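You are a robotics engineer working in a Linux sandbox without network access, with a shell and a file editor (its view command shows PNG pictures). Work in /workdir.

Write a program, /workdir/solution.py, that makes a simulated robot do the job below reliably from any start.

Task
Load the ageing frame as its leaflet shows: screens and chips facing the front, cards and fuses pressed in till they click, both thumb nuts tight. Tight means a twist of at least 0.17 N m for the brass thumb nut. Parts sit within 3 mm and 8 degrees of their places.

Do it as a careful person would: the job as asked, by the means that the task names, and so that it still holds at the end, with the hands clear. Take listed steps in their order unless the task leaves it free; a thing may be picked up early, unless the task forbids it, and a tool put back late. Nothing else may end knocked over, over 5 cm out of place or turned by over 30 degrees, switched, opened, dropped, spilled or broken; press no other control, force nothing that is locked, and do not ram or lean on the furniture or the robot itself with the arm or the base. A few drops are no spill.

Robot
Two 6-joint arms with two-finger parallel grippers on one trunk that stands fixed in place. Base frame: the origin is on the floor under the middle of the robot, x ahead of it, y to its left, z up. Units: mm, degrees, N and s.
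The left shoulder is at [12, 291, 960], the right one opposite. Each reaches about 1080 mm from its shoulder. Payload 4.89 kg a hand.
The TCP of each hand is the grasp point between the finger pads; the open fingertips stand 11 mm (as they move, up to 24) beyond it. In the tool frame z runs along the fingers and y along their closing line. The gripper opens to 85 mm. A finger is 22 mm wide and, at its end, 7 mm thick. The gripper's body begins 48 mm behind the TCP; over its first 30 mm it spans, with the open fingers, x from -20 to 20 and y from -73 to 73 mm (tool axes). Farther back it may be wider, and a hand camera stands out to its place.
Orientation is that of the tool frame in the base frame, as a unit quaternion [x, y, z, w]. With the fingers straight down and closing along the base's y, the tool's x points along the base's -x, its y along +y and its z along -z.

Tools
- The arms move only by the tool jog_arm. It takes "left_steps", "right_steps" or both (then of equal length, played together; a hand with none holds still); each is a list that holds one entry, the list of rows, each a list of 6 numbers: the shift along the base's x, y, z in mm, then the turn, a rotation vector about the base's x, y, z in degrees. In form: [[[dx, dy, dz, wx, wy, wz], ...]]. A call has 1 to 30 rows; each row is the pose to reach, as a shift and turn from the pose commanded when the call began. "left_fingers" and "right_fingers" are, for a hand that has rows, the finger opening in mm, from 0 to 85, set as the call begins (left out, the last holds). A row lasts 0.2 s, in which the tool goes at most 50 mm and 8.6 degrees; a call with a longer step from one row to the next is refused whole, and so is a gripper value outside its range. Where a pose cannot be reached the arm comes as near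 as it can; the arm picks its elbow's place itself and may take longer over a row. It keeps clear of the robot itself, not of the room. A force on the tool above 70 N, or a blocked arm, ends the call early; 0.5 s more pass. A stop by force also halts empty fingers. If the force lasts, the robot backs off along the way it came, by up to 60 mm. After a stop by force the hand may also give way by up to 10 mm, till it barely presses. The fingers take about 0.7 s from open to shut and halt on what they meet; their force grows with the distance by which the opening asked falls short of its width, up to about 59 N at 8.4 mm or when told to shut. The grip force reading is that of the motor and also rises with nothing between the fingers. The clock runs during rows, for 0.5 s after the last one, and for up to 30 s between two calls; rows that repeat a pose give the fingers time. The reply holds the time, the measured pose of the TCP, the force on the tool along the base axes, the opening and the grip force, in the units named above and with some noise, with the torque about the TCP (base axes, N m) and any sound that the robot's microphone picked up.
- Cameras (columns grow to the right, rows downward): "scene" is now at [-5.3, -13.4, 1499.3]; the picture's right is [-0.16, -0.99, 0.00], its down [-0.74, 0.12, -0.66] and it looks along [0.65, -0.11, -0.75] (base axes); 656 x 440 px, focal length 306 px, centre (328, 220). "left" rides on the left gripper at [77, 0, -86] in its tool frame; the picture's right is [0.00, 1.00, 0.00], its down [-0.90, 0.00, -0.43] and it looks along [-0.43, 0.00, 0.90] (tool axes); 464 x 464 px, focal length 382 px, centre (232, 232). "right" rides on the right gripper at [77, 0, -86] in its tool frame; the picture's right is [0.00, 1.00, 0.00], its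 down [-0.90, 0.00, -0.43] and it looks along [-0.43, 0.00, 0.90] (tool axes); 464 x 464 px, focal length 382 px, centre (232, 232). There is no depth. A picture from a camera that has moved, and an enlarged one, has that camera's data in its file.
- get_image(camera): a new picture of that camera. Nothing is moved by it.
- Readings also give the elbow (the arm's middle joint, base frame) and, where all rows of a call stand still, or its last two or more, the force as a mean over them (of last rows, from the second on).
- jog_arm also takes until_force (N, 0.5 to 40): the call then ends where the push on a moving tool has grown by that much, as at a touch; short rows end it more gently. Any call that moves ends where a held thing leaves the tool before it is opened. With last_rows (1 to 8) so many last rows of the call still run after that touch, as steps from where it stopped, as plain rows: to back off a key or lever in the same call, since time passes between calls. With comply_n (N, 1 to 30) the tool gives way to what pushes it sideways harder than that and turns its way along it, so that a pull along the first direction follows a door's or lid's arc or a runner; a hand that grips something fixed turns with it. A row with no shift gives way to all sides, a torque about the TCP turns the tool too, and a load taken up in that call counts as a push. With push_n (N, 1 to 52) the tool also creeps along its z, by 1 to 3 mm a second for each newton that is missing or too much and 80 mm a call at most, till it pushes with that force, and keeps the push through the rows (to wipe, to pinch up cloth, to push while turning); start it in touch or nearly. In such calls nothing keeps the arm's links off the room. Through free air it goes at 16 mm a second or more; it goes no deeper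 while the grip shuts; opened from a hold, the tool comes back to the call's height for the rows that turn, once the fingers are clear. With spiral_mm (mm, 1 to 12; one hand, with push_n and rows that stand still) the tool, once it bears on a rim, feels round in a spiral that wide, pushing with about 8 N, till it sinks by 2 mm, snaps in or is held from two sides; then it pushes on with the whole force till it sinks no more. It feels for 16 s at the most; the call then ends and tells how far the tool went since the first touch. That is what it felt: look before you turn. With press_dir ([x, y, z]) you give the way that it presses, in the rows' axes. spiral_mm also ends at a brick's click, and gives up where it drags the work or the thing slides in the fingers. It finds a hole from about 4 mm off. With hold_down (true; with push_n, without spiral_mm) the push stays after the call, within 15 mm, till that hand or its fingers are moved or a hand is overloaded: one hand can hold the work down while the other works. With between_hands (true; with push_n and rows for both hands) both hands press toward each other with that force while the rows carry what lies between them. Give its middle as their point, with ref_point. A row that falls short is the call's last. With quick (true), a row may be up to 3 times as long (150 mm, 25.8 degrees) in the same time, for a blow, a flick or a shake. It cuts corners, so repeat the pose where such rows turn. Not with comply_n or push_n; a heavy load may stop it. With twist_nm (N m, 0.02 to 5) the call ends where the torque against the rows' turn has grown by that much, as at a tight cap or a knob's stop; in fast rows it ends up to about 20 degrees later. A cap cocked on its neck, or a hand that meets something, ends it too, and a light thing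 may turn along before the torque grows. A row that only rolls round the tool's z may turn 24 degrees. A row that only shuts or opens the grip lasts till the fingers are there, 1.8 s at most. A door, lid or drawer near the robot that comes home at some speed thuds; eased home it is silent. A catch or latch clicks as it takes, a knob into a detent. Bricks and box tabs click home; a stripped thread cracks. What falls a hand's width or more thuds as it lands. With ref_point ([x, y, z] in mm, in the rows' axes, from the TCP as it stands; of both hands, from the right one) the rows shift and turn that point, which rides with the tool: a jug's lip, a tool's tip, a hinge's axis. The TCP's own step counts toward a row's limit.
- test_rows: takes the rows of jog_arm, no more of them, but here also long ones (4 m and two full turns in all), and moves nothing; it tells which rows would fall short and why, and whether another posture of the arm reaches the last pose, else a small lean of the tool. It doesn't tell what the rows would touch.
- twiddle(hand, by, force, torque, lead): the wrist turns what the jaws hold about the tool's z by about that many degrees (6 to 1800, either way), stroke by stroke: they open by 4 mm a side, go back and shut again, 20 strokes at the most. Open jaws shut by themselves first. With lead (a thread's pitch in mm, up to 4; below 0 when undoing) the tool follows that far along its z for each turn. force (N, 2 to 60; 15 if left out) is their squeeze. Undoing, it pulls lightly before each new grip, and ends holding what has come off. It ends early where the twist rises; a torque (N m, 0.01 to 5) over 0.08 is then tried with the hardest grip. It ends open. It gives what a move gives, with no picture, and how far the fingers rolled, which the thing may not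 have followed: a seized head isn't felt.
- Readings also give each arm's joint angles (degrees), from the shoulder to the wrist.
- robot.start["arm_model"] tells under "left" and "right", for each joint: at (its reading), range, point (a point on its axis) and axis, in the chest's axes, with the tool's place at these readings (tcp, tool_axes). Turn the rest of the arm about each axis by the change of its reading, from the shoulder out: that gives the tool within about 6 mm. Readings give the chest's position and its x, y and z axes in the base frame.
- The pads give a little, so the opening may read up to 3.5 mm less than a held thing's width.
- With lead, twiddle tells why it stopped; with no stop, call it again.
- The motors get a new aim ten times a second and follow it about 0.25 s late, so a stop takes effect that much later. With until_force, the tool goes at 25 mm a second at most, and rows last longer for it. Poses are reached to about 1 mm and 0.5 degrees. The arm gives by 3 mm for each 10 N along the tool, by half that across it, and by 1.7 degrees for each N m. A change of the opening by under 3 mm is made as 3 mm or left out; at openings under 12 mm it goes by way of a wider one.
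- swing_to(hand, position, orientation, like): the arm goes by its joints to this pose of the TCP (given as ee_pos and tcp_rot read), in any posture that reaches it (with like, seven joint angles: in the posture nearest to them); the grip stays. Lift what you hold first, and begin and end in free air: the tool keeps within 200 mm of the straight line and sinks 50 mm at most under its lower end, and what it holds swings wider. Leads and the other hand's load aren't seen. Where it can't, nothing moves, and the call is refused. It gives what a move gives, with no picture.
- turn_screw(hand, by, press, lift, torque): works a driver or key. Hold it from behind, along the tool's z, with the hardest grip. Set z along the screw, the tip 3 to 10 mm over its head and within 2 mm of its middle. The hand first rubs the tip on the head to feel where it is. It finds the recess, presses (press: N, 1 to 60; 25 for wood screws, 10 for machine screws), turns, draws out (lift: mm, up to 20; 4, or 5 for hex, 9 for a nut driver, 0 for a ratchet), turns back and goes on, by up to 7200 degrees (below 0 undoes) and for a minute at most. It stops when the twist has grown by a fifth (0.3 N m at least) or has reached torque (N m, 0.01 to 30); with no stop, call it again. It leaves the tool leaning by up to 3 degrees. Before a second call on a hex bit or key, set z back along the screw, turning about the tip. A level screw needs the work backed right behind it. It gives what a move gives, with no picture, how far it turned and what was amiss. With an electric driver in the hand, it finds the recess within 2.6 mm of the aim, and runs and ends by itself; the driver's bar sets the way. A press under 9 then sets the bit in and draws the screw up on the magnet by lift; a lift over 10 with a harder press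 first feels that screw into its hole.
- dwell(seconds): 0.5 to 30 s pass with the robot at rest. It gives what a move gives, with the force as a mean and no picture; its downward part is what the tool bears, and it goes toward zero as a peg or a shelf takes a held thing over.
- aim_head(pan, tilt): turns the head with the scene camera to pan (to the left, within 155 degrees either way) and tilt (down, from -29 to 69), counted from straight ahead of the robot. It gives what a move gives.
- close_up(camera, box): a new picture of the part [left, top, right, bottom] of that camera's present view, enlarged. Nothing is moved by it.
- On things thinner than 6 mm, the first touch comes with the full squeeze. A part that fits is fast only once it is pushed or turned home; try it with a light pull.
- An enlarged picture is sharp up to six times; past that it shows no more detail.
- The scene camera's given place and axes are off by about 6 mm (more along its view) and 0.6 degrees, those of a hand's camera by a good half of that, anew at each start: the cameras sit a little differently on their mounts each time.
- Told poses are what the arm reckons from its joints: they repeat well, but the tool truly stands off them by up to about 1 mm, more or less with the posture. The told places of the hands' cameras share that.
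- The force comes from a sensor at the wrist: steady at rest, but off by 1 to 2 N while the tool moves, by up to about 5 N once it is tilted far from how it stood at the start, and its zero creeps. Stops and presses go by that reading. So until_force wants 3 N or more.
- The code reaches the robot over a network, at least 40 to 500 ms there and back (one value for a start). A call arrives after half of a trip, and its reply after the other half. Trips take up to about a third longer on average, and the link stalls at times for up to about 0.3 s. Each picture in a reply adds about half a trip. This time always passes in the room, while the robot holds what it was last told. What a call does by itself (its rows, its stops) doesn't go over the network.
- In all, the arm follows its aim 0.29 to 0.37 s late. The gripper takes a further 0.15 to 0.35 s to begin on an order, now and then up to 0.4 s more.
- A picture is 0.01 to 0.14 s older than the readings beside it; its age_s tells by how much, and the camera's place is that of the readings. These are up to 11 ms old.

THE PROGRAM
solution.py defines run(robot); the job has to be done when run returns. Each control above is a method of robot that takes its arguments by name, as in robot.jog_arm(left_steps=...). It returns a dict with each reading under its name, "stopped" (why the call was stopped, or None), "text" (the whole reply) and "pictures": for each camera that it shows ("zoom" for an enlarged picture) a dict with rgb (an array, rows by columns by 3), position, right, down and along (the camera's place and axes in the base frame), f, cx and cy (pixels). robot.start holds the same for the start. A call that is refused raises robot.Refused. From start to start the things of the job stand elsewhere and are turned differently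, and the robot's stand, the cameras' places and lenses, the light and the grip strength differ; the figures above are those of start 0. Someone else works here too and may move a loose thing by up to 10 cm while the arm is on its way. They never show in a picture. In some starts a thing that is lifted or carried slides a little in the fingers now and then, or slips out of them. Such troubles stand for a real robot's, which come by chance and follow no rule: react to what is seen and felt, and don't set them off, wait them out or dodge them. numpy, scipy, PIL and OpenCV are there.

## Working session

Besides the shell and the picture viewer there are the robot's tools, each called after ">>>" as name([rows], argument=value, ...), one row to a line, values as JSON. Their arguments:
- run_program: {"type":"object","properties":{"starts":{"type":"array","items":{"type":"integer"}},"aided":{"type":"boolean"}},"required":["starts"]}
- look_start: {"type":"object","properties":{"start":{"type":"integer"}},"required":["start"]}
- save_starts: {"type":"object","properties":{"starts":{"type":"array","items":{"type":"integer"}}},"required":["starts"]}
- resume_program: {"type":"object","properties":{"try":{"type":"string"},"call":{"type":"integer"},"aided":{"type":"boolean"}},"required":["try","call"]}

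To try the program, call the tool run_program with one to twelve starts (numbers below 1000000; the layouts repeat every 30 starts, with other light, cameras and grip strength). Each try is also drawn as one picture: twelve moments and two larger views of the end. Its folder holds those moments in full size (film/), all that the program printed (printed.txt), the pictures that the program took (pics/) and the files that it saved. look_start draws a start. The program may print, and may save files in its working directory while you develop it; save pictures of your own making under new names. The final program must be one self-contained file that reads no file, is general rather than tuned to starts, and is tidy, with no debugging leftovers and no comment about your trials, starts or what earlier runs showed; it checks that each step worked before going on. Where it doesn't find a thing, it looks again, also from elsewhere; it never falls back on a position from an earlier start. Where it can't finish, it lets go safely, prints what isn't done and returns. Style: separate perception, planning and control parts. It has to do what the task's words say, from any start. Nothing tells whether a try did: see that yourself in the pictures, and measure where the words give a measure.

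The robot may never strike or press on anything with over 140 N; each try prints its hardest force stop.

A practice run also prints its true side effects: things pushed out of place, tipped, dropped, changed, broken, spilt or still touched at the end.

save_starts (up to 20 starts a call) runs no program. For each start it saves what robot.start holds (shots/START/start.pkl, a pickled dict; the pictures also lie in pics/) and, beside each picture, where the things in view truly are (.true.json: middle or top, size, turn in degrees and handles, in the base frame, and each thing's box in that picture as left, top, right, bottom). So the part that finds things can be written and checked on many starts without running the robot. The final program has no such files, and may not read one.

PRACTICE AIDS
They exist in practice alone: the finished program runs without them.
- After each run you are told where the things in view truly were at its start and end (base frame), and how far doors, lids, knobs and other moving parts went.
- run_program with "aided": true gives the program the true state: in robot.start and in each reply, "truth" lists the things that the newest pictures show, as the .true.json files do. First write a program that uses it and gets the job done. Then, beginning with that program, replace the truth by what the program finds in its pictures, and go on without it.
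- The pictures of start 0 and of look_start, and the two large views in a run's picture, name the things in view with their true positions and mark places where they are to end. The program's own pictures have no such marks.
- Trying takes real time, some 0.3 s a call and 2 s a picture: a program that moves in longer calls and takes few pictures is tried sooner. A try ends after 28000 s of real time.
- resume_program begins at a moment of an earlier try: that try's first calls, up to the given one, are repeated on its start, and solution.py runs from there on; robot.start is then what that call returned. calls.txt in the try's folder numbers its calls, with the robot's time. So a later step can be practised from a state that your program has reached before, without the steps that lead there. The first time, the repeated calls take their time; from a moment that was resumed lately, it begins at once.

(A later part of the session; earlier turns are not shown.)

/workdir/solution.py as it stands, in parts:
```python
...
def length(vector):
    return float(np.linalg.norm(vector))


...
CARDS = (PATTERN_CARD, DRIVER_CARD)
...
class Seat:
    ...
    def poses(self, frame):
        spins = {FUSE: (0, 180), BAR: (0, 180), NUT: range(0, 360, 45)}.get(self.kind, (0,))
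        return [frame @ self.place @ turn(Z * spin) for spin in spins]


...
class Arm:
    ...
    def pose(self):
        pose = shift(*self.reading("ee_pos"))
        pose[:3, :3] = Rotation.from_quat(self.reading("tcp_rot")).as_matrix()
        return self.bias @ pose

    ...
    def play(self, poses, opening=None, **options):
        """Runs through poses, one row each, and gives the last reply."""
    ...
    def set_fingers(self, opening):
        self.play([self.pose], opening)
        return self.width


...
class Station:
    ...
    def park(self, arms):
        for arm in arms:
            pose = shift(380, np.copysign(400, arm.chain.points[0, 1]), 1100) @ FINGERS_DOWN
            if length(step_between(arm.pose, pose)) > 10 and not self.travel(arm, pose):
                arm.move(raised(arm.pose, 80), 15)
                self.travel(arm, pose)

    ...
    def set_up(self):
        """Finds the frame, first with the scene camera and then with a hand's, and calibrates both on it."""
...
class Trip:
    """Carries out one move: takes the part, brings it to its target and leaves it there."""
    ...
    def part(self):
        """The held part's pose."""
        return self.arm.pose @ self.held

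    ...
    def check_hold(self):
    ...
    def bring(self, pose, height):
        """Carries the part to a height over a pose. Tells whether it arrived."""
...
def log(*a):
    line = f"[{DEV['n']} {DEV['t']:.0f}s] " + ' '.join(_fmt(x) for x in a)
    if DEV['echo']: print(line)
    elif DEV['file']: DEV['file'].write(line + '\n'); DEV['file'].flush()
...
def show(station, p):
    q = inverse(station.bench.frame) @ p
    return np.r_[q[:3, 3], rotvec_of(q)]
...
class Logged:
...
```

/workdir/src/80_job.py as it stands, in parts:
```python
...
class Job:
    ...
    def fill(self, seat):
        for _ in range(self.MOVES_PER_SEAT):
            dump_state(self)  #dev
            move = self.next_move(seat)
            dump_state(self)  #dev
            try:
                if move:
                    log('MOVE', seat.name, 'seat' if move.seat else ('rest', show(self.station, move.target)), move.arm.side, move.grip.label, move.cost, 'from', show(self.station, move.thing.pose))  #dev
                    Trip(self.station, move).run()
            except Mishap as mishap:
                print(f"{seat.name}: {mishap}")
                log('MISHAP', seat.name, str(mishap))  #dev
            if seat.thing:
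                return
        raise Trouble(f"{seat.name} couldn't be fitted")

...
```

```bash
cd /workdir && cat > tmp/drop2.py <<'E'
class Dropped(Exception): pass
def run(robot):
    robot = Logged(robot); job = Job(robot); st = job.station
    rng = np.random.default_rng(int(robot.start['pictures']['scene']['rgb'].astype(int).sum()))
    KEEP = ('pattern card', 'driver card 1', 'fuse 1', 'clamp bar', 'thumb nut 1', 'cradle 1', 'cradle 2', 'cradle 3', 'cradle 4', 'display 1', 'display 2', 'display 3', 'display 4')
    job.seats = [s for s in job.seats if s.name in KEEP]
    todo = {'pattern card', 'driver card 1', 'fuse 1', 'thumb nut 1', *rng.choice([f'cradle {k}' for k in (1, 2, 3, 4)], 2, replace=False), *rng.choice([f'display {k}' for k in (1, 2, 3, 4)], 2, replace=False)}
    if rng.random() < .4: todo.add('clamp bar')
    now = [None]; bring = Trip.bring
    def dropping(trip, pose, height):
        arm = trip.arm
        if now[0] in todo and length(trip.part[:2, 3] - pose[:2, 3]) > 40:
            todo.discard(now[0])
            def cutting(poses, opening=None):
                k = int(rng.integers(min(4, len(poses) - 4) if trip.kind in CARDS else 1, max(min(len(poses) - 3, 14), 2)))
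                arm.play(poses[:k]); arm.play(poses[k:k + 3] + poses[k + 2:k + 3] * 3, arm.width + 9)
                log('DROP', trip.kind.name, k, show(st, trip.part))
                arm.play(poses[k + 2:] + poses[-1:], 0); arm.set_fingers(0)
                raise Dropped
            arm.follow = cutting
            try: bring(trip, pose, height)
            except Dropped: pass
            del arm.follow
            trip.check_hold()
        return bring(trip, pose, height)
    Trip.bring = dropping
    st.set_up()
    for seat in job.seats:
        now[0] = seat.name
        try: job.fill(seat); log('DONE', seat.name)
        except Trouble as t: log('FAILED', seat.name, str(t))
        except Exception: log('FAILED', seat.name, traceback.format_exc())
    st.park(st.arms)
E
sed -i 's/^                print(f"{seat.name}: {mishap}")/                print(f"{seat.name}: {mishap}")/' src/80_job.py
python3 build.py tmp/drop2.py && sed -i 's/^\(\s*\)print(f"{seat.name}: {mishap}")/\1pass/' solution.py && python3 -c "import ast;ast.parse(open('solution.py').read())"
```

```text
2551 lines
```

>>> run_program(starts=[42,43,44,45,46,47], aided=true)

```text
start 42: the program ran to its end; ended at 1826 s after 694 calls; force stops 0; side effects: none; picture: runs/027_start42/film.png
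truly, at the start (base frame, mm): brown module cradle middle [532.0, 13.0, 766.0], turned -49.0 degrees; burn-in display middle [423.0, -120.0, 774.0], turned -45.0 degrees; brown module cradle middle [556.0, 52.0, 766.0], turned -49.0 degrees; burn-in display middle [447.0, -96.0, 774.0], turned -45.0 degrees; brown module cradle middle [622.0, 63.0, 766.0], turned -41.0 degrees; burn-in display middle [471.0, -72.0, 774.0], turned -45.0 degrees; brown module cradle middle [693.0, 197.0, 766.0], turned 32.0 degrees; burn-in display middle [495.0, -48.0, 774.0], turned -45.0 degrees; red clamp bar middle [783.0, -86.0, 744.0], turned -53.0 degrees; purple blade fuse middle [728.0, -425.0, 755.0], turned -45.0 degrees; green driver card middle [848.0, -323.0, 766.0], turned -45.0 degrees; purple blade fuse middle [752.0, -401.0, 755.0], turned -45.0 degrees; green driver card middle [872.0, -299.0, 766.0], turned -45.0 degrees; purple blade fuse middle [776.0, -377.0, 755.0], turned -45.0 degrees; green driver card middle [920.0, -251.0, 766.0], turned -45.0 degrees; purple blade fuse middle [800.0, -353.0, 755.0], turned -45.0 degrees
truly, at the end (base frame, mm): brown module cradle middle [588.0, -186.0, 794.0], turned -45.0 degrees; burn-in display middle [718.0, -249.0, 804.0], turned -45.0 degrees; brown module cradle middle [718.0, -248.0, 794.0], turned -45.0 degrees; burn-in display middle [622.0, -153.0, 804.0], turned -45.0 degrees; brown module cradle middle [684.0, -282.0, 794.0], turned -45.0 degrees; burn-in display middle [588.0, -186.0, 804.0], turned -45.0 degrees; brown module cradle middle [622.0, -152.0, 794.0], turned -45.0 degrees; burn-in display middle [684.0, -283.0, 804.0], turned -45.0 degrees; red clamp bar middle [729.0, -140.0, 817.0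], turned -45.0 degrees; purple blade fuse middle [689.0, -347.0, 749.0], turned 159.0 degrees; green driver card middle [706.0, -118.0, 790.0], turned -45.0 degrees; green driver card middle [897.0, -273.0, 766.0], turned 135.0 degrees; purple blade fuse middle [776.0, -377.0, 755.0], turned -45.0 degrees; green driver card middle [920.0, -251.0, 766.0], turned -45.0 degrees; purple blade fuse middle [800.0, -353.0, 755.0], turned -45.0 degrees; green driver card middle [944.0, -227.0, 766.0], turned -45.0 degrees

start 43: the program ran to its end; ended at 5780 s after 2451 calls; force stops 0; side effects: none; picture: runs/027_start43/film.png
truly, at the start (base frame, mm): brown module cradle middle [547.0, 47.0, 766.0], turned -37.0 degrees; burn-in display middle [458.0, -85.0, 774.0], turned -45.0 degrees; brown module cradle middle [617.0, 111.0, 766.0], turned -76.0 degrees; burn-in display middle [482.0, -61.0, 774.0], turned -45.0 degrees; brown module cradle middle [801.0, 251.0, 766.0], turned -131.0 degrees; burn-in display middle [506.0, -37.0, 774.0], turned -45.0 degrees; brown module cradle middle [703.0, 243.0, 766.0], turned 58.0 degrees; burn-in display middle [530.0, -13.0, 774.0], turned -45.0 degrees; red clamp bar middle [825.0, -72.0, 744.0], turned -50.0 degrees; purple blade fuse middle [767.0, -370.0, 747.0], turned 133.0 degrees; green driver card middle [883.0, -288.0, 766.0], turned -45.0 degrees; purple blade fuse middle [787.0, -366.0, 755.0], turned -45.0 degrees; green driver card middle [907.0, -264.0, 766.0], turned -45.0 degrees; purple blade fuse middle [811.0, -342.0, 755.0], turned -45.0 degrees; green driver card middle [955.0, -216.0, 766.0], turned -45.0 degrees; purple blade fuse middle [835.0, -317.0, 755.0],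 turned -45.0 degrees
truly, at the end (base frame, mm): brown module cradle middle [623.0, -151.0, 794.0], turned -45.0 degrees; burn-in display middle [553.0, -188.0, 741.0], turned 135.0 degrees; brown module cradle middle [719.0, -247.0, 794.0], turned -45.0 degrees; burn-in display middle [623.0, -151.0, 804.0], turned -45.0 degrees; brown module cradle middle [801.0, 251.0, 766.0], turned -131.0 degrees; burn-in display middle [657.0, -117.0, 804.0], turned -45.0 degrees; brown module cradle middle [657.0, -116.0, 794.0], turned -45.0 degrees; burn-in display middle [720.0, -247.0, 804.0], turned -45.0 degrees; red clamp bar middle [764.0, -105.0, 817.0], turned -45.0 degrees; green driver card middle [742.0, -83.0, 790.0], turned -45.0 degrees; purple blade fuse middle [787.0, -365.0, 755.0], turned -45.0 degrees; green driver card middle [715.0, -102.0, 778.0], turned 106.0 degrees; purple blade fuse middle [811.0, -342.0, 755.0], turned -45.0 degrees; green driver card middle [957.0, -214.0, 766.0], turned -45.0 degrees; purple blade fuse middle [835.0, -317.0, 755.0], turned -45.0 degrees; green driver card middle [979.0, -192.0, 766.0], turned -45.0 degrees

start 44: the program crashed; ended at 504 s after 207 calls; force stops 0; side effects: none; picture: runs/027_start44/film.png
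truly, at the start (base frame, mm): brown module cradle middle [520.0, 83.0, 766.0], turned -51.0 degrees; burn-in display middle [423.0, -49.0, 774.0], turned -45.0 degrees; brown module cradle middle [570.0, 103.0, 766.0], turned -53.0 degrees; burn-in display middle [447.0, -25.0, 774.0], turned -45.0 degrees; brown module cradle middle [618.0, 156.0, 766.0], turned -44.0 degrees; burn-in display middle [471.0, -1.0, 774.0], turned -45.0 degrees; brown module cradle middle [647.0, 193.0, 766.0], turned 145.0 degrees; burn-in display middle [495.0, 23.0, 774.0], turned -45.0 degrees; red clamp bar middle [791.0, 2.0, 744.0], turned -48.0 degrees; purple blade fuse middle [728.0, -354.0, 755.0], turned -45.0 degrees; green driver card middle [848.0, -253.0, 766.0], turned -45.0 degrees; purple blade fuse middle [752.0, -330.0, 755.0], turned -45.0 degrees; green driver card middle [872.0, -228.0, 766.0], turned -45.0 degrees; purple blade fuse middle [776.0, -306.0, 755.0], turned -45.0 degrees; green driver card middle [920.0, -180.0, 766.0], turned -45.0 degrees; purple blade fuse middle [800.0, -282.0, 755.0], turned -45.0 degrees
truly, at the end (base frame, mm): brown module cradle middle [520.0, 83.0, 766.0], turned -51.0 degrees; burn-in display middle [423.0, -49.0, 774.0], turned -45.0 degrees; brown module cradle middle [570.0, 103.0, 766.0], turned -53.0 degrees; burn-in display middle [447.0, -25.0, 774.0], turned -45.0 degrees; brown module cradle middle [618.0, 156.0, 766.0], turned -44.0 degrees; burn-in display middle [471.0, -1.0, 774.0], turned -45.0 degrees; brown module cradle middle [647.0, 193.0, 766.0], turned 145.0 degrees; burn-in display middle [495.0, 23.0, 774.0], turned -45.0 degrees; red clamp bar middle [791.0, 2.0, 744.0], turned -48.0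 degrees; purple blade fuse middle [694.0, -343.0, 743.0], turned 134.0 degrees; green driver card middle [848.0, -253.0, 766.0], turned -45.0 degrees; purple blade fuse middle [752.0, -330.0, 755.0], turned -46.0 degrees; green driver card middle [706.0, -47.0, 790.0], turned -45.0 degrees; purple blade fuse middle [776.0, -306.0, 755.0], turned -45.0 degrees; purple blade fuse middle [800.0, -282.0, 755.0], turned -45.0 degrees; green driver card middle [944.0, -156.0, 766.0], turned -45.0 degrees
Traceback (most recent call last):
  File "solution.py", line 2551, in run
    st.park(st.arms)
    ~~~~~~~^^^^^^^^^
  File "solution.py", line 1854, in park
    if length(step_between(arm.pose, pose)) > 10 and not self.travel(arm, pose):
                                                         ~~~~~~~~~~~^^^^^^^^^^^
  File "solution.py", line 1849, in travel
    return arm.follow(up + up[-1:] + across + across[-1:] + down, opening)
           ~~~~~~~~~~^^^^^^^^^^^^^^^^^^^^^^^^^^^^^^^^^^^^^^^^^^^^^^^^^^^^^
  File "solution.py", line 2535, in cutting
    log('DROP', trip.kind.name, k, show(st, trip.part))
                                            ^^^^^^^^^
  File "solution.py", line 2144, in part
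    return self.arm.pose @ self.held
           ~~~~~~~~~~~~~~^~~~~~~~~~~
ValueError: matmul: Input operand 1 does not have enough dimensions (has 0, gufunc core with signature (n?,k),(k,m?)->(n?,m?) requires 1)

start 45: the program ran to its end; ended at 5505 s after 2512 calls; force stops 0; side effects: ag cradle3 on the floor; picture: runs/027_start45/film.png
truly, at the start (base frame, mm): brown module cradle middle [512.0, 31.0, 766.0], turned -44.0 degrees; burn-in display middle [387.0, -85.0, 774.0], turned -45.0 degrees; brown module cradle middle [530.0, 75.0, 766.0], turned -46.0 degrees; burn-in display middle [411.0, -61.0, 774.0], turned -45.0 degrees; brown module cradle middle [559.0, 135.0, 766.0], turned -42.0 degrees; burn-in display middle [435.0, -37.0, 774.0], turned -45.0 degrees; brown module cradle middle [653.0, 257.0, 766.0], turned 77.0 degrees; burn-in display middle [460.0, -13.0, 774.0], turned -45.0 degrees; red clamp bar middle [792.0, -45.0, 744.0], turned -48.0 degrees; purple blade fuse middle [692.0, -390.0, 755.0], turned -45.0 degrees; green driver card middle [812.0, -288.0, 766.0], turned -45.0 degrees; purple blade fuse middle [716.0, -366.0, 755.0], turned -45.0 degrees; green driver card middle [836.0, -264.0, 766.0], turned -45.0 degrees; purple blade fuse middle [732.0, -321.0, 745.0], turned -98.0 degrees; green driver card middle [884.0, -216.0, 766.0], turned -45.0 degrees; purple blade fuse middle [764.0, -318.0, 755.0], turned -45.0 degrees
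truly, at the end (base frame, mm): brown module cradle middle [648.0, -247.0, 794.0], turned -45.0 degrees; burn-in display middle [682.0, -214.0, 802.0], turned -45.0 degrees; brown module cradle middle [552.0, -151.0, 794.0], turned -45.0 degrees; burn-in display middle [454.0, -59.0, 774.0], turned -42.0 degrees; brown module cradle middle [586.0, -117.0, 794.0], turned -45.0 degrees; burn-in display middle [437.0, -35.0, 774.0], turned -45.0 degrees; brown module cradle middle [409.0, 256.0, 26.0], turned 152.0 degrees; burn-in display middle [586.0, -117.0, 804.0], turned -45.0 degrees; red clamp bar middle [694.0, -105.0, 817.0], turned -45.0 degrees; purple blade fuse middle [699.0, -235.0, 771.0], turned -31.0 degrees; green driver card middle [812.0, -288.0, 766.0], turned -45.0 degrees; purple blade fuse middle [643.0, -111.0, 779.0], turned -45.0 degrees; green driver card middle [836.0, -264.0, 766.0], turned -45.0 degrees; purple blade fuse middle [732.0, -321.0, 745.0], turned -98.0 degrees; green driver card middle [671.0, -83.0, 790.0], turned -45.0 degrees; purple blade fuse middle [764.0, -318.0, 755.0], turned -45.0 degrees

start 46: the program ran to its end; ended at 1956 s after 674 calls; force stops 0; side effects: none; picture: runs/027_start46/film.png
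truly, at the start (base frame, mm): brown module cradle middle [557.0, 107.0, 766.0], turned -40.0 degrees; burn-in display middle [458.0, -14.0, 774.0], turned -45.0 degrees; brown module cradle middle [589.0, 143.0, 766.0], turned -52.0 degrees; burn-in display middle [482.0, 10.0, 774.0], turned -45.0 degrees; brown module cradle middle [618.0, 214.0, 766.0], turned 133.0 degrees; burn-in display middle [506.0, 34.0, 774.0], turned -45.0 degrees; brown module cradle middle [675.0, 240.0, 766.0], turned -46.0 degrees; burn-in display middle [530.0, 58.0, 774.0], turned -45.0 degrees; red clamp bar middle [838.0, 41.0, 744.0], turned -44.0 degrees; purple blade fuse middle [763.0, -319.0, 755.0], turned -45.0 degrees; green driver card middle [883.0, -217.0, 766.0], turned -45.0 degrees; purple blade fuse middle [711.0, -289.0, 743.0], turned -136.0 degrees; green driver card middle [907.0, -193.0, 766.0], turned -45.0 degrees; purple blade fuse middle [811.0, -271.0, 755.0], turned -45.0 degrees; green driver card middle [955.0, -145.0, 766.0], turned -45.0 degrees; purple blade fuse middle [835.0, -247.0, 755.0], turned -45.0 degrees
truly, at the end (base frame, mm): brown module cradle middle [719.0, -176.0, 794.0], turned -45.0 degrees; burn-in display middle [657.0, -46.0, 804.0], turned -45.0 degrees; brown module cradle middle [753.0, -142.0, 794.0], turned -45.0 degrees; burn-in display middle [752.0, -143.0, 804.0], turned -45.0 degrees; brown module cradle middle [623.0, -80.0, 794.0], turned -45.0 degrees; burn-in display middle [637.0, -203.0, 741.0], turned -45.0 degrees; brown module cradle middle [656.0, -46.0, 794.0], turned -45.0 degrees; burn-in display middle [719.0, -176.0, 804.0], turned -45.0 degrees; red clamp bar middle [764.0, -34.0, 817.0],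 turned -45.0 degrees; purple blade fuse middle [787.0, -295.0, 755.0], turned 135.0 degrees; green driver card middle [742.0, -12.0, 790.0], turned -45.0 degrees; purple blade fuse middle [711.0, -289.0, 743.0], turned -136.0 degrees; green driver card middle [959.0, -246.0, 762.0], turned 126.0 degrees; green driver card middle [955.0, -145.0, 766.0], turned -45.0 degrees; purple blade fuse middle [835.0, -247.0, 755.0], turned -45.0 degrees; green driver card middle [979.0, -121.0, 766.0], turned -45.0 degrees

start 47: the program ran to its end; ended at 2230 s after 821 calls; force stops 0; side effects: none; picture: runs/027_start47/film.png
truly, at the start (base frame, mm): brown module cradle middle [554.0, 66.0, 766.0], turned -46.0 degrees; burn-in display middle [423.0, -50.0, 774.0], turned -45.0 degrees; brown module cradle middle [565.0, 129.0, 766.0], turned -44.0 degrees; burn-in display middle [447.0, -25.0, 774.0], turned -45.0 degrees; brown module cradle middle [636.0, 131.0, 766.0], turned -60.0 degrees; burn-in display middle [471.0, -1.0, 774.0], turned -45.0 degrees; brown module cradle middle [714.0, 300.0, 766.0], turned 42.0 degrees; burn-in display middle [495.0, 23.0, 774.0], turned -45.0 degrees; red clamp bar middle [797.0, -24.0, 744.0], turned -44.0 degrees; purple blade fuse middle [728.0, -354.0, 755.0], turned -45.0 degrees; green driver card middle [848.0, -253.0, 766.0], turned -45.0 degrees; purple blade fuse middle [752.0, -330.0, 755.0], turned -45.0 degrees; green driver card middle [872.0, -229.0, 766.0], turned -45.0 degrees; purple blade fuse middle [776.0, -306.0, 755.0], turned -45.0 degrees; green driver card middle [920.0, -181.0, 766.0], turned -45.0 degrees; purple blade fuse middle [800.0, -282.0, 755.0], turned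 -45.0 degrees
truly, at the end (base frame, mm): brown module cradle middle [621.0, -81.0, 794.0], turned -45.0 degrees; burn-in display middle [718.0, -177.0, 804.0], turned -45.0 degrees; brown module cradle middle [718.0, -177.0, 794.0], turned -45.0 degrees; burn-in display middle [622.0, -82.0, 804.0], turned -44.0 degrees; brown module cradle middle [684.0, -211.0, 794.0], turned -45.0 degrees; burn-in display middle [685.0, -212.0, 804.0], turned -45.0 degrees; brown module cradle middle [588.0, -116.0, 794.0], turned -45.0 degrees; burn-in display middle [588.0, -116.0, 804.0], turned -45.0 degrees; red clamp bar middle [729.0, -70.0, 817.0], turned -45.0 degrees; purple blade fuse middle [681.0, -348.0, 743.0], turned 7.0 degrees; green driver card middle [706.0, -48.0, 790.0], turned -45.0 degrees; green driver card middle [894.0, -204.0, 766.0], turned 135.0 degrees; purple blade fuse middle [776.0, -306.0, 755.0], turned -45.0 degrees; green driver card middle [920.0, -181.0, 766.0], turned -45.0 degrees; purple blade fuse middle [800.0, -282.0, 755.0], turned -45.0 degrees; green driver card middle [944.0, -157.0, 766.0], turned -45.0 degrees
```

```bash
cd /workdir && wc -l src/*.py && ls runs | tail -20
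```

```text
   183 src/10_geometry.py
   164 src/20_kit.py
   259 src/30_outline.py
   299 src/40_finding.py
    88 src/42_fallen.py
   195 src/45_bench.py
    69 src/50_kinematics.py
   163 src/52_grips.py
    46 src/55_routes.py
   189 src/57_planner.py
   150 src/70_control.py
   237 src/74_station.py
   291 src/76_trip.py
    68 src/80_job.py
  2401 total
025_start4
025_start8
026_start30
026_start31
026_start32
026_start33
026_start34
026_start35
026_start36
026_start37
026_start38
026_start39
026_start40
026_start41
027_start42
027_start43
027_start44
027_start45
027_start46
027_start47
```

```bash
cd /workdir && cat tmp/drop2.py && cat lg.sh && cat dev_wrap.py
```

```text
class Dropped(Exception): pass
def run(robot):
    robot = Logged(robot); job = Job(robot); st = job.station
    rng = np.random.default_rng(int(robot.start['pictures']['scene']['rgb'].astype(int).sum()))
    KEEP = ('pattern card', 'driver card 1', 'fuse 1', 'clamp bar', 'thumb nut 1', 'cradle 1', 'cradle 2', 'cradle 3', 'cradle 4', 'display 1', 'display 2', 'display 3', 'display 4')
    job.seats = [s for s in job.seats if s.name in KEEP]
    todo = {'pattern card', 'driver card 1', 'fuse 1', 'thumb nut 1', *rng.choice([f'cradle {k}' for k in (1, 2, 3, 4)], 2, replace=False), *rng.choice([f'display {k}' for k in (1, 2, 3, 4)], 2, replace=False)}
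    if rng.random() < .4: todo.add('clamp bar')
    now = [None]; bring = Trip.bring
    def dropping(trip, pose, height):
        arm = trip.arm
        if now[0] in todo and length(trip.part[:2, 3] - pose[:2, 3]) > 40:
            todo.discard(now[0])
            def cutting(poses, opening=None):
                k = int(rng.integers(min(4, len(poses) - 4) if trip.kind in CARDS else 1, max(min(len(poses) - 3, 14), 2)))
                arm.play(poses[:k]); arm.play(poses[k:k + 3] + poses[k + 2:k + 3] * 3, arm.width + 9)
                log('DROP', trip.kind.name, k, show(st, trip.part))
                arm.play(poses[k + 2:] + poses[-1:], 0); arm.set_fingers(0)
                raise Dropped
            arm.follow = cutting
            try: bring(trip, pose, height)
            except Dropped: pass
            del arm.follow
            trip.check_hold()
        return bring(trip, pose, height)
    Trip.bring = dropping
    st.set_up()
    for seat in job.seats:
        now[0] = seat.name
        try: job.fill(seat); log('DONE', seat.name)
        except Trouble as t: log('FAILED', seat.name, str(t))
        except Exception: log('FAILED', seat.name, traceback.format_exc())
    st.park(st.arms)
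#!/bin/bash
# lg.sh run:start from to [width]: the log between two calls; Q=1 leaves out the robot's calls
r=${1%%:*}; s=${1##*:}; [ "$r" = "$1" ] && s='*'
awk -v a=$2 -v b=$3 '{n=substr($1,2)+0; if ($1 !~ /^\[/ || (n>=a && n<=b)) print}' /workdir/runs/$(printf %03d $r)_start$s/log.txt | ( [ -n "$Q" ] && grep -v '\]  *> ' || cat ) | sed 's/jog_arm //; s/\(right\|left\)_fingers/f/; s/\.00\b//g; s/  */ /g; s/press_dir:(0, 0, -1)//' | cut -c1-${4:-200}
import pickle, time, os, sys, traceback
np.set_printoptions(precision=2, suppress=True, linewidth=200)
DEV = {'n': 0, 't': 0.0, 'file': None, 'echo': False}
def _fmt(a):
    if isinstance(a, (float, np.floating)): return f'{a:.2f}'
    if isinstance(a, dict): return '{' + ', '.join(f'{k}:{_fmt(v)}' for k, v in a.items()) + '}'
    if isinstance(a, (list, tuple)): return '(' + ', '.join(_fmt(v) for v in a) + ')'
    return str(a)
def log(*a):
    line = f"[{DEV['n']} {DEV['t']:.0f}s] " + ' '.join(_fmt(x) for x in a)
    if DEV['echo']: print(line)
    elif DEV['file']: DEV['file'].write(line + '\n'); DEV['file'].flush()
def _bare(r):
    r = dict(r); r['pictures'] = {k: {a: b for a, b in p.items() if a != 'rgb'} for k, p in (r.get('pictures') or {}).items()}
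    return r
def show(station, p):
    q = inverse(station.bench.frame) @ p
    return np.r_[q[:3, 3], rotvec_of(q)]
def truth_near(station, thing):
    T = [t for t in station.link.readings.get('truth', []) if length(np.array(t['centre']) - thing.middle) < 32 and thing.kind.name.split()[-1] in t['name']]
    return [(station.bench.local(t['centre']), t['foot_top_z'], t['yaw'], t['tilt']) for t in T]
def truth_off(station, thing):
    k = thing.kind; pts = np.concatenate(k.bulk); mid = carry(thing.pose, (pts.min(0) + pts.max(0)) / 2)
    T = [t for t in station.link.readings.get('truth', []) if k.name.split()[-1] in t['name'] and length(np.array(t['centre']) - mid) < 22]
    return [(((np.array(t['centre']) - mid) @ thing.pose[:3, :3]).round(1), t['tilt'], round(tilt_of(thing.pose)), t['foot_top_z']) for t in T[:1]]
_SKIP = ('time_s', 'left_', 'right_', 'chest', 'head pan')
class Logged:
    def __init__(self, robot, first=0):
        self.robot, self.start, self.Refused = robot, robot.start, robot.Refused
        DEV['n'] = first; DEV['file'] = open('log.txt', 'w'); self.out = open('replies.pkl', 'wb')
        pickle.dump((first, 'start', {}, _bare(robot.start)), self.out)
    def __getattr__(self, name):
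        def call(**kw):
            try: r = getattr(self.robot, name)(**kw)
            except self.Refused as e:
                log('REFUSED', name, e); raise
            DEV['n'] += 1; DEV['t'] = r.get('time_s', DEV['t'])
            pickle.dump((DEV['n'], name, kw, _bare(r)), self.out); self.out.flush()
            words = ' | '.join(l for l in r['text'].splitlines() if l.strip() and not l.startswith(_SKIP) and 'joints allow' not in l).replace('the force on the tool changed by as much as was asked; the commanded pose now lies on the row\'s line, as far along as the tool got', 'touch')
            if name not in ('get_image', 'close_up'):
                side = kw.get('hand') or ('left' if 'left_steps' in kw else 'right')
                opts = {k: v for k, v in kw.items() if not k.endswith('_steps')}
                rows = kw.get(side + '_steps', [[]])[0]
                log('  >', name, side[0], len(rows), opts, np.array(r[side + '_ee_pos']), 'F', np.array(r[side + '_ft_force']), 'M', np.array(r[side + '_moment']), 'w', r[side + '_grip_width'], 'g', r[side + '_gripper_force'], words[:400])
            return r
        return call
def dump_state(job):
    st, b = job.station, job.station.bench
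    if not DEV['file'] or b is None: return
    state = dict(frame=b.frame, rack=b.fuse_rack, leaflet=b.leaflet, holders=[(k.name, p) for k, p in b.holders], surveyed=b.surveyed,
                 things=[(t.kind.name, t.pose, t.fitted, not t.doubtful) for t in b.things],
                 seats=[None if s.thing is None else b.things.index(s.thing) for s in job.seats],
                 cams=[(c.mount, c.seat) for c in [st.scene] + list(st.cameras.values())], bias=[a.bias for a in st.arms])
    with open('states.pkl', 'ab') as f: pickle.dump((DEV['n'], state), f)
def states_of(run):
    import glob
    r, _, s = str(run).partition(':'); out = {}
    with open(glob.glob(f'/workdir/runs/{int(r):03d}_start{s or "*"}')[0] + '/states.pkl', 'rb') as f:
        while True:
            try: n, state = pickle.load(f); out[n] = state
            except EOFError: return out
def load_state(job, run, n):
    states = states_of(run); state = states[max(k for k in states if k <= n)]
    st = job.station; kinds = {k.name: k for k in KINDS}
    b = st.bench = Bench(state['frame']); st.planner = Planner(b, st.arms)
    b.fuse_rack, b.leaflet, b.surveyed = state['rack'], state['leaflet'], state['surveyed']
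    b.holders = [(kinds[k], p) for k, p in state['holders']]
    for k, p, fitted, studied in state['things']:
        t = Thing(kinds[k], p); t.fitted, t.doubtful = fitted, t.lies and not studied; b.things.append(t)
    for s, k in zip(job.seats, state['seats']): s.thing = None if k is None else b.things[k]
    for c, (mount, seat) in zip([st.scene] + list(st.cameras.values()), state['cams']): c.mount, c.seat = mount, seat
    for a, bias in zip(st.arms, state['bias']): a.bias = bias
def resumed(robot, run, n):
    import glob, json
    from PIL import Image
    r, _, s = str(run).partition(':'); folder = glob.glob(f'/workdir/runs/{int(r):03d}_start{s or "*"}')[0]
    first = pickle.load(open(folder + '/replies.pkl', 'rb'))[3]
    start = dict(first)
    with open(folder + '/replies.pkl', 'rb') as f:
        while True:
            k, _, _, rep = pickle.load(f); start.update(rep)
            if k >= n: break
    start.update({k: v for k, v in robot.start.items() if k not in ('pictures', 'arm_model')})
    start['pictures'] = {k: dict(p, rgb=np.full((440, 656, 3) if k == 'scene' else (464, 464, 3), 128, np.uint8)) for k, p in first['pictures'].items()}
    robot = Logged(robot, n); robot.start = start
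    job = Job(robot); load_state(job, run, n)
    return job
```

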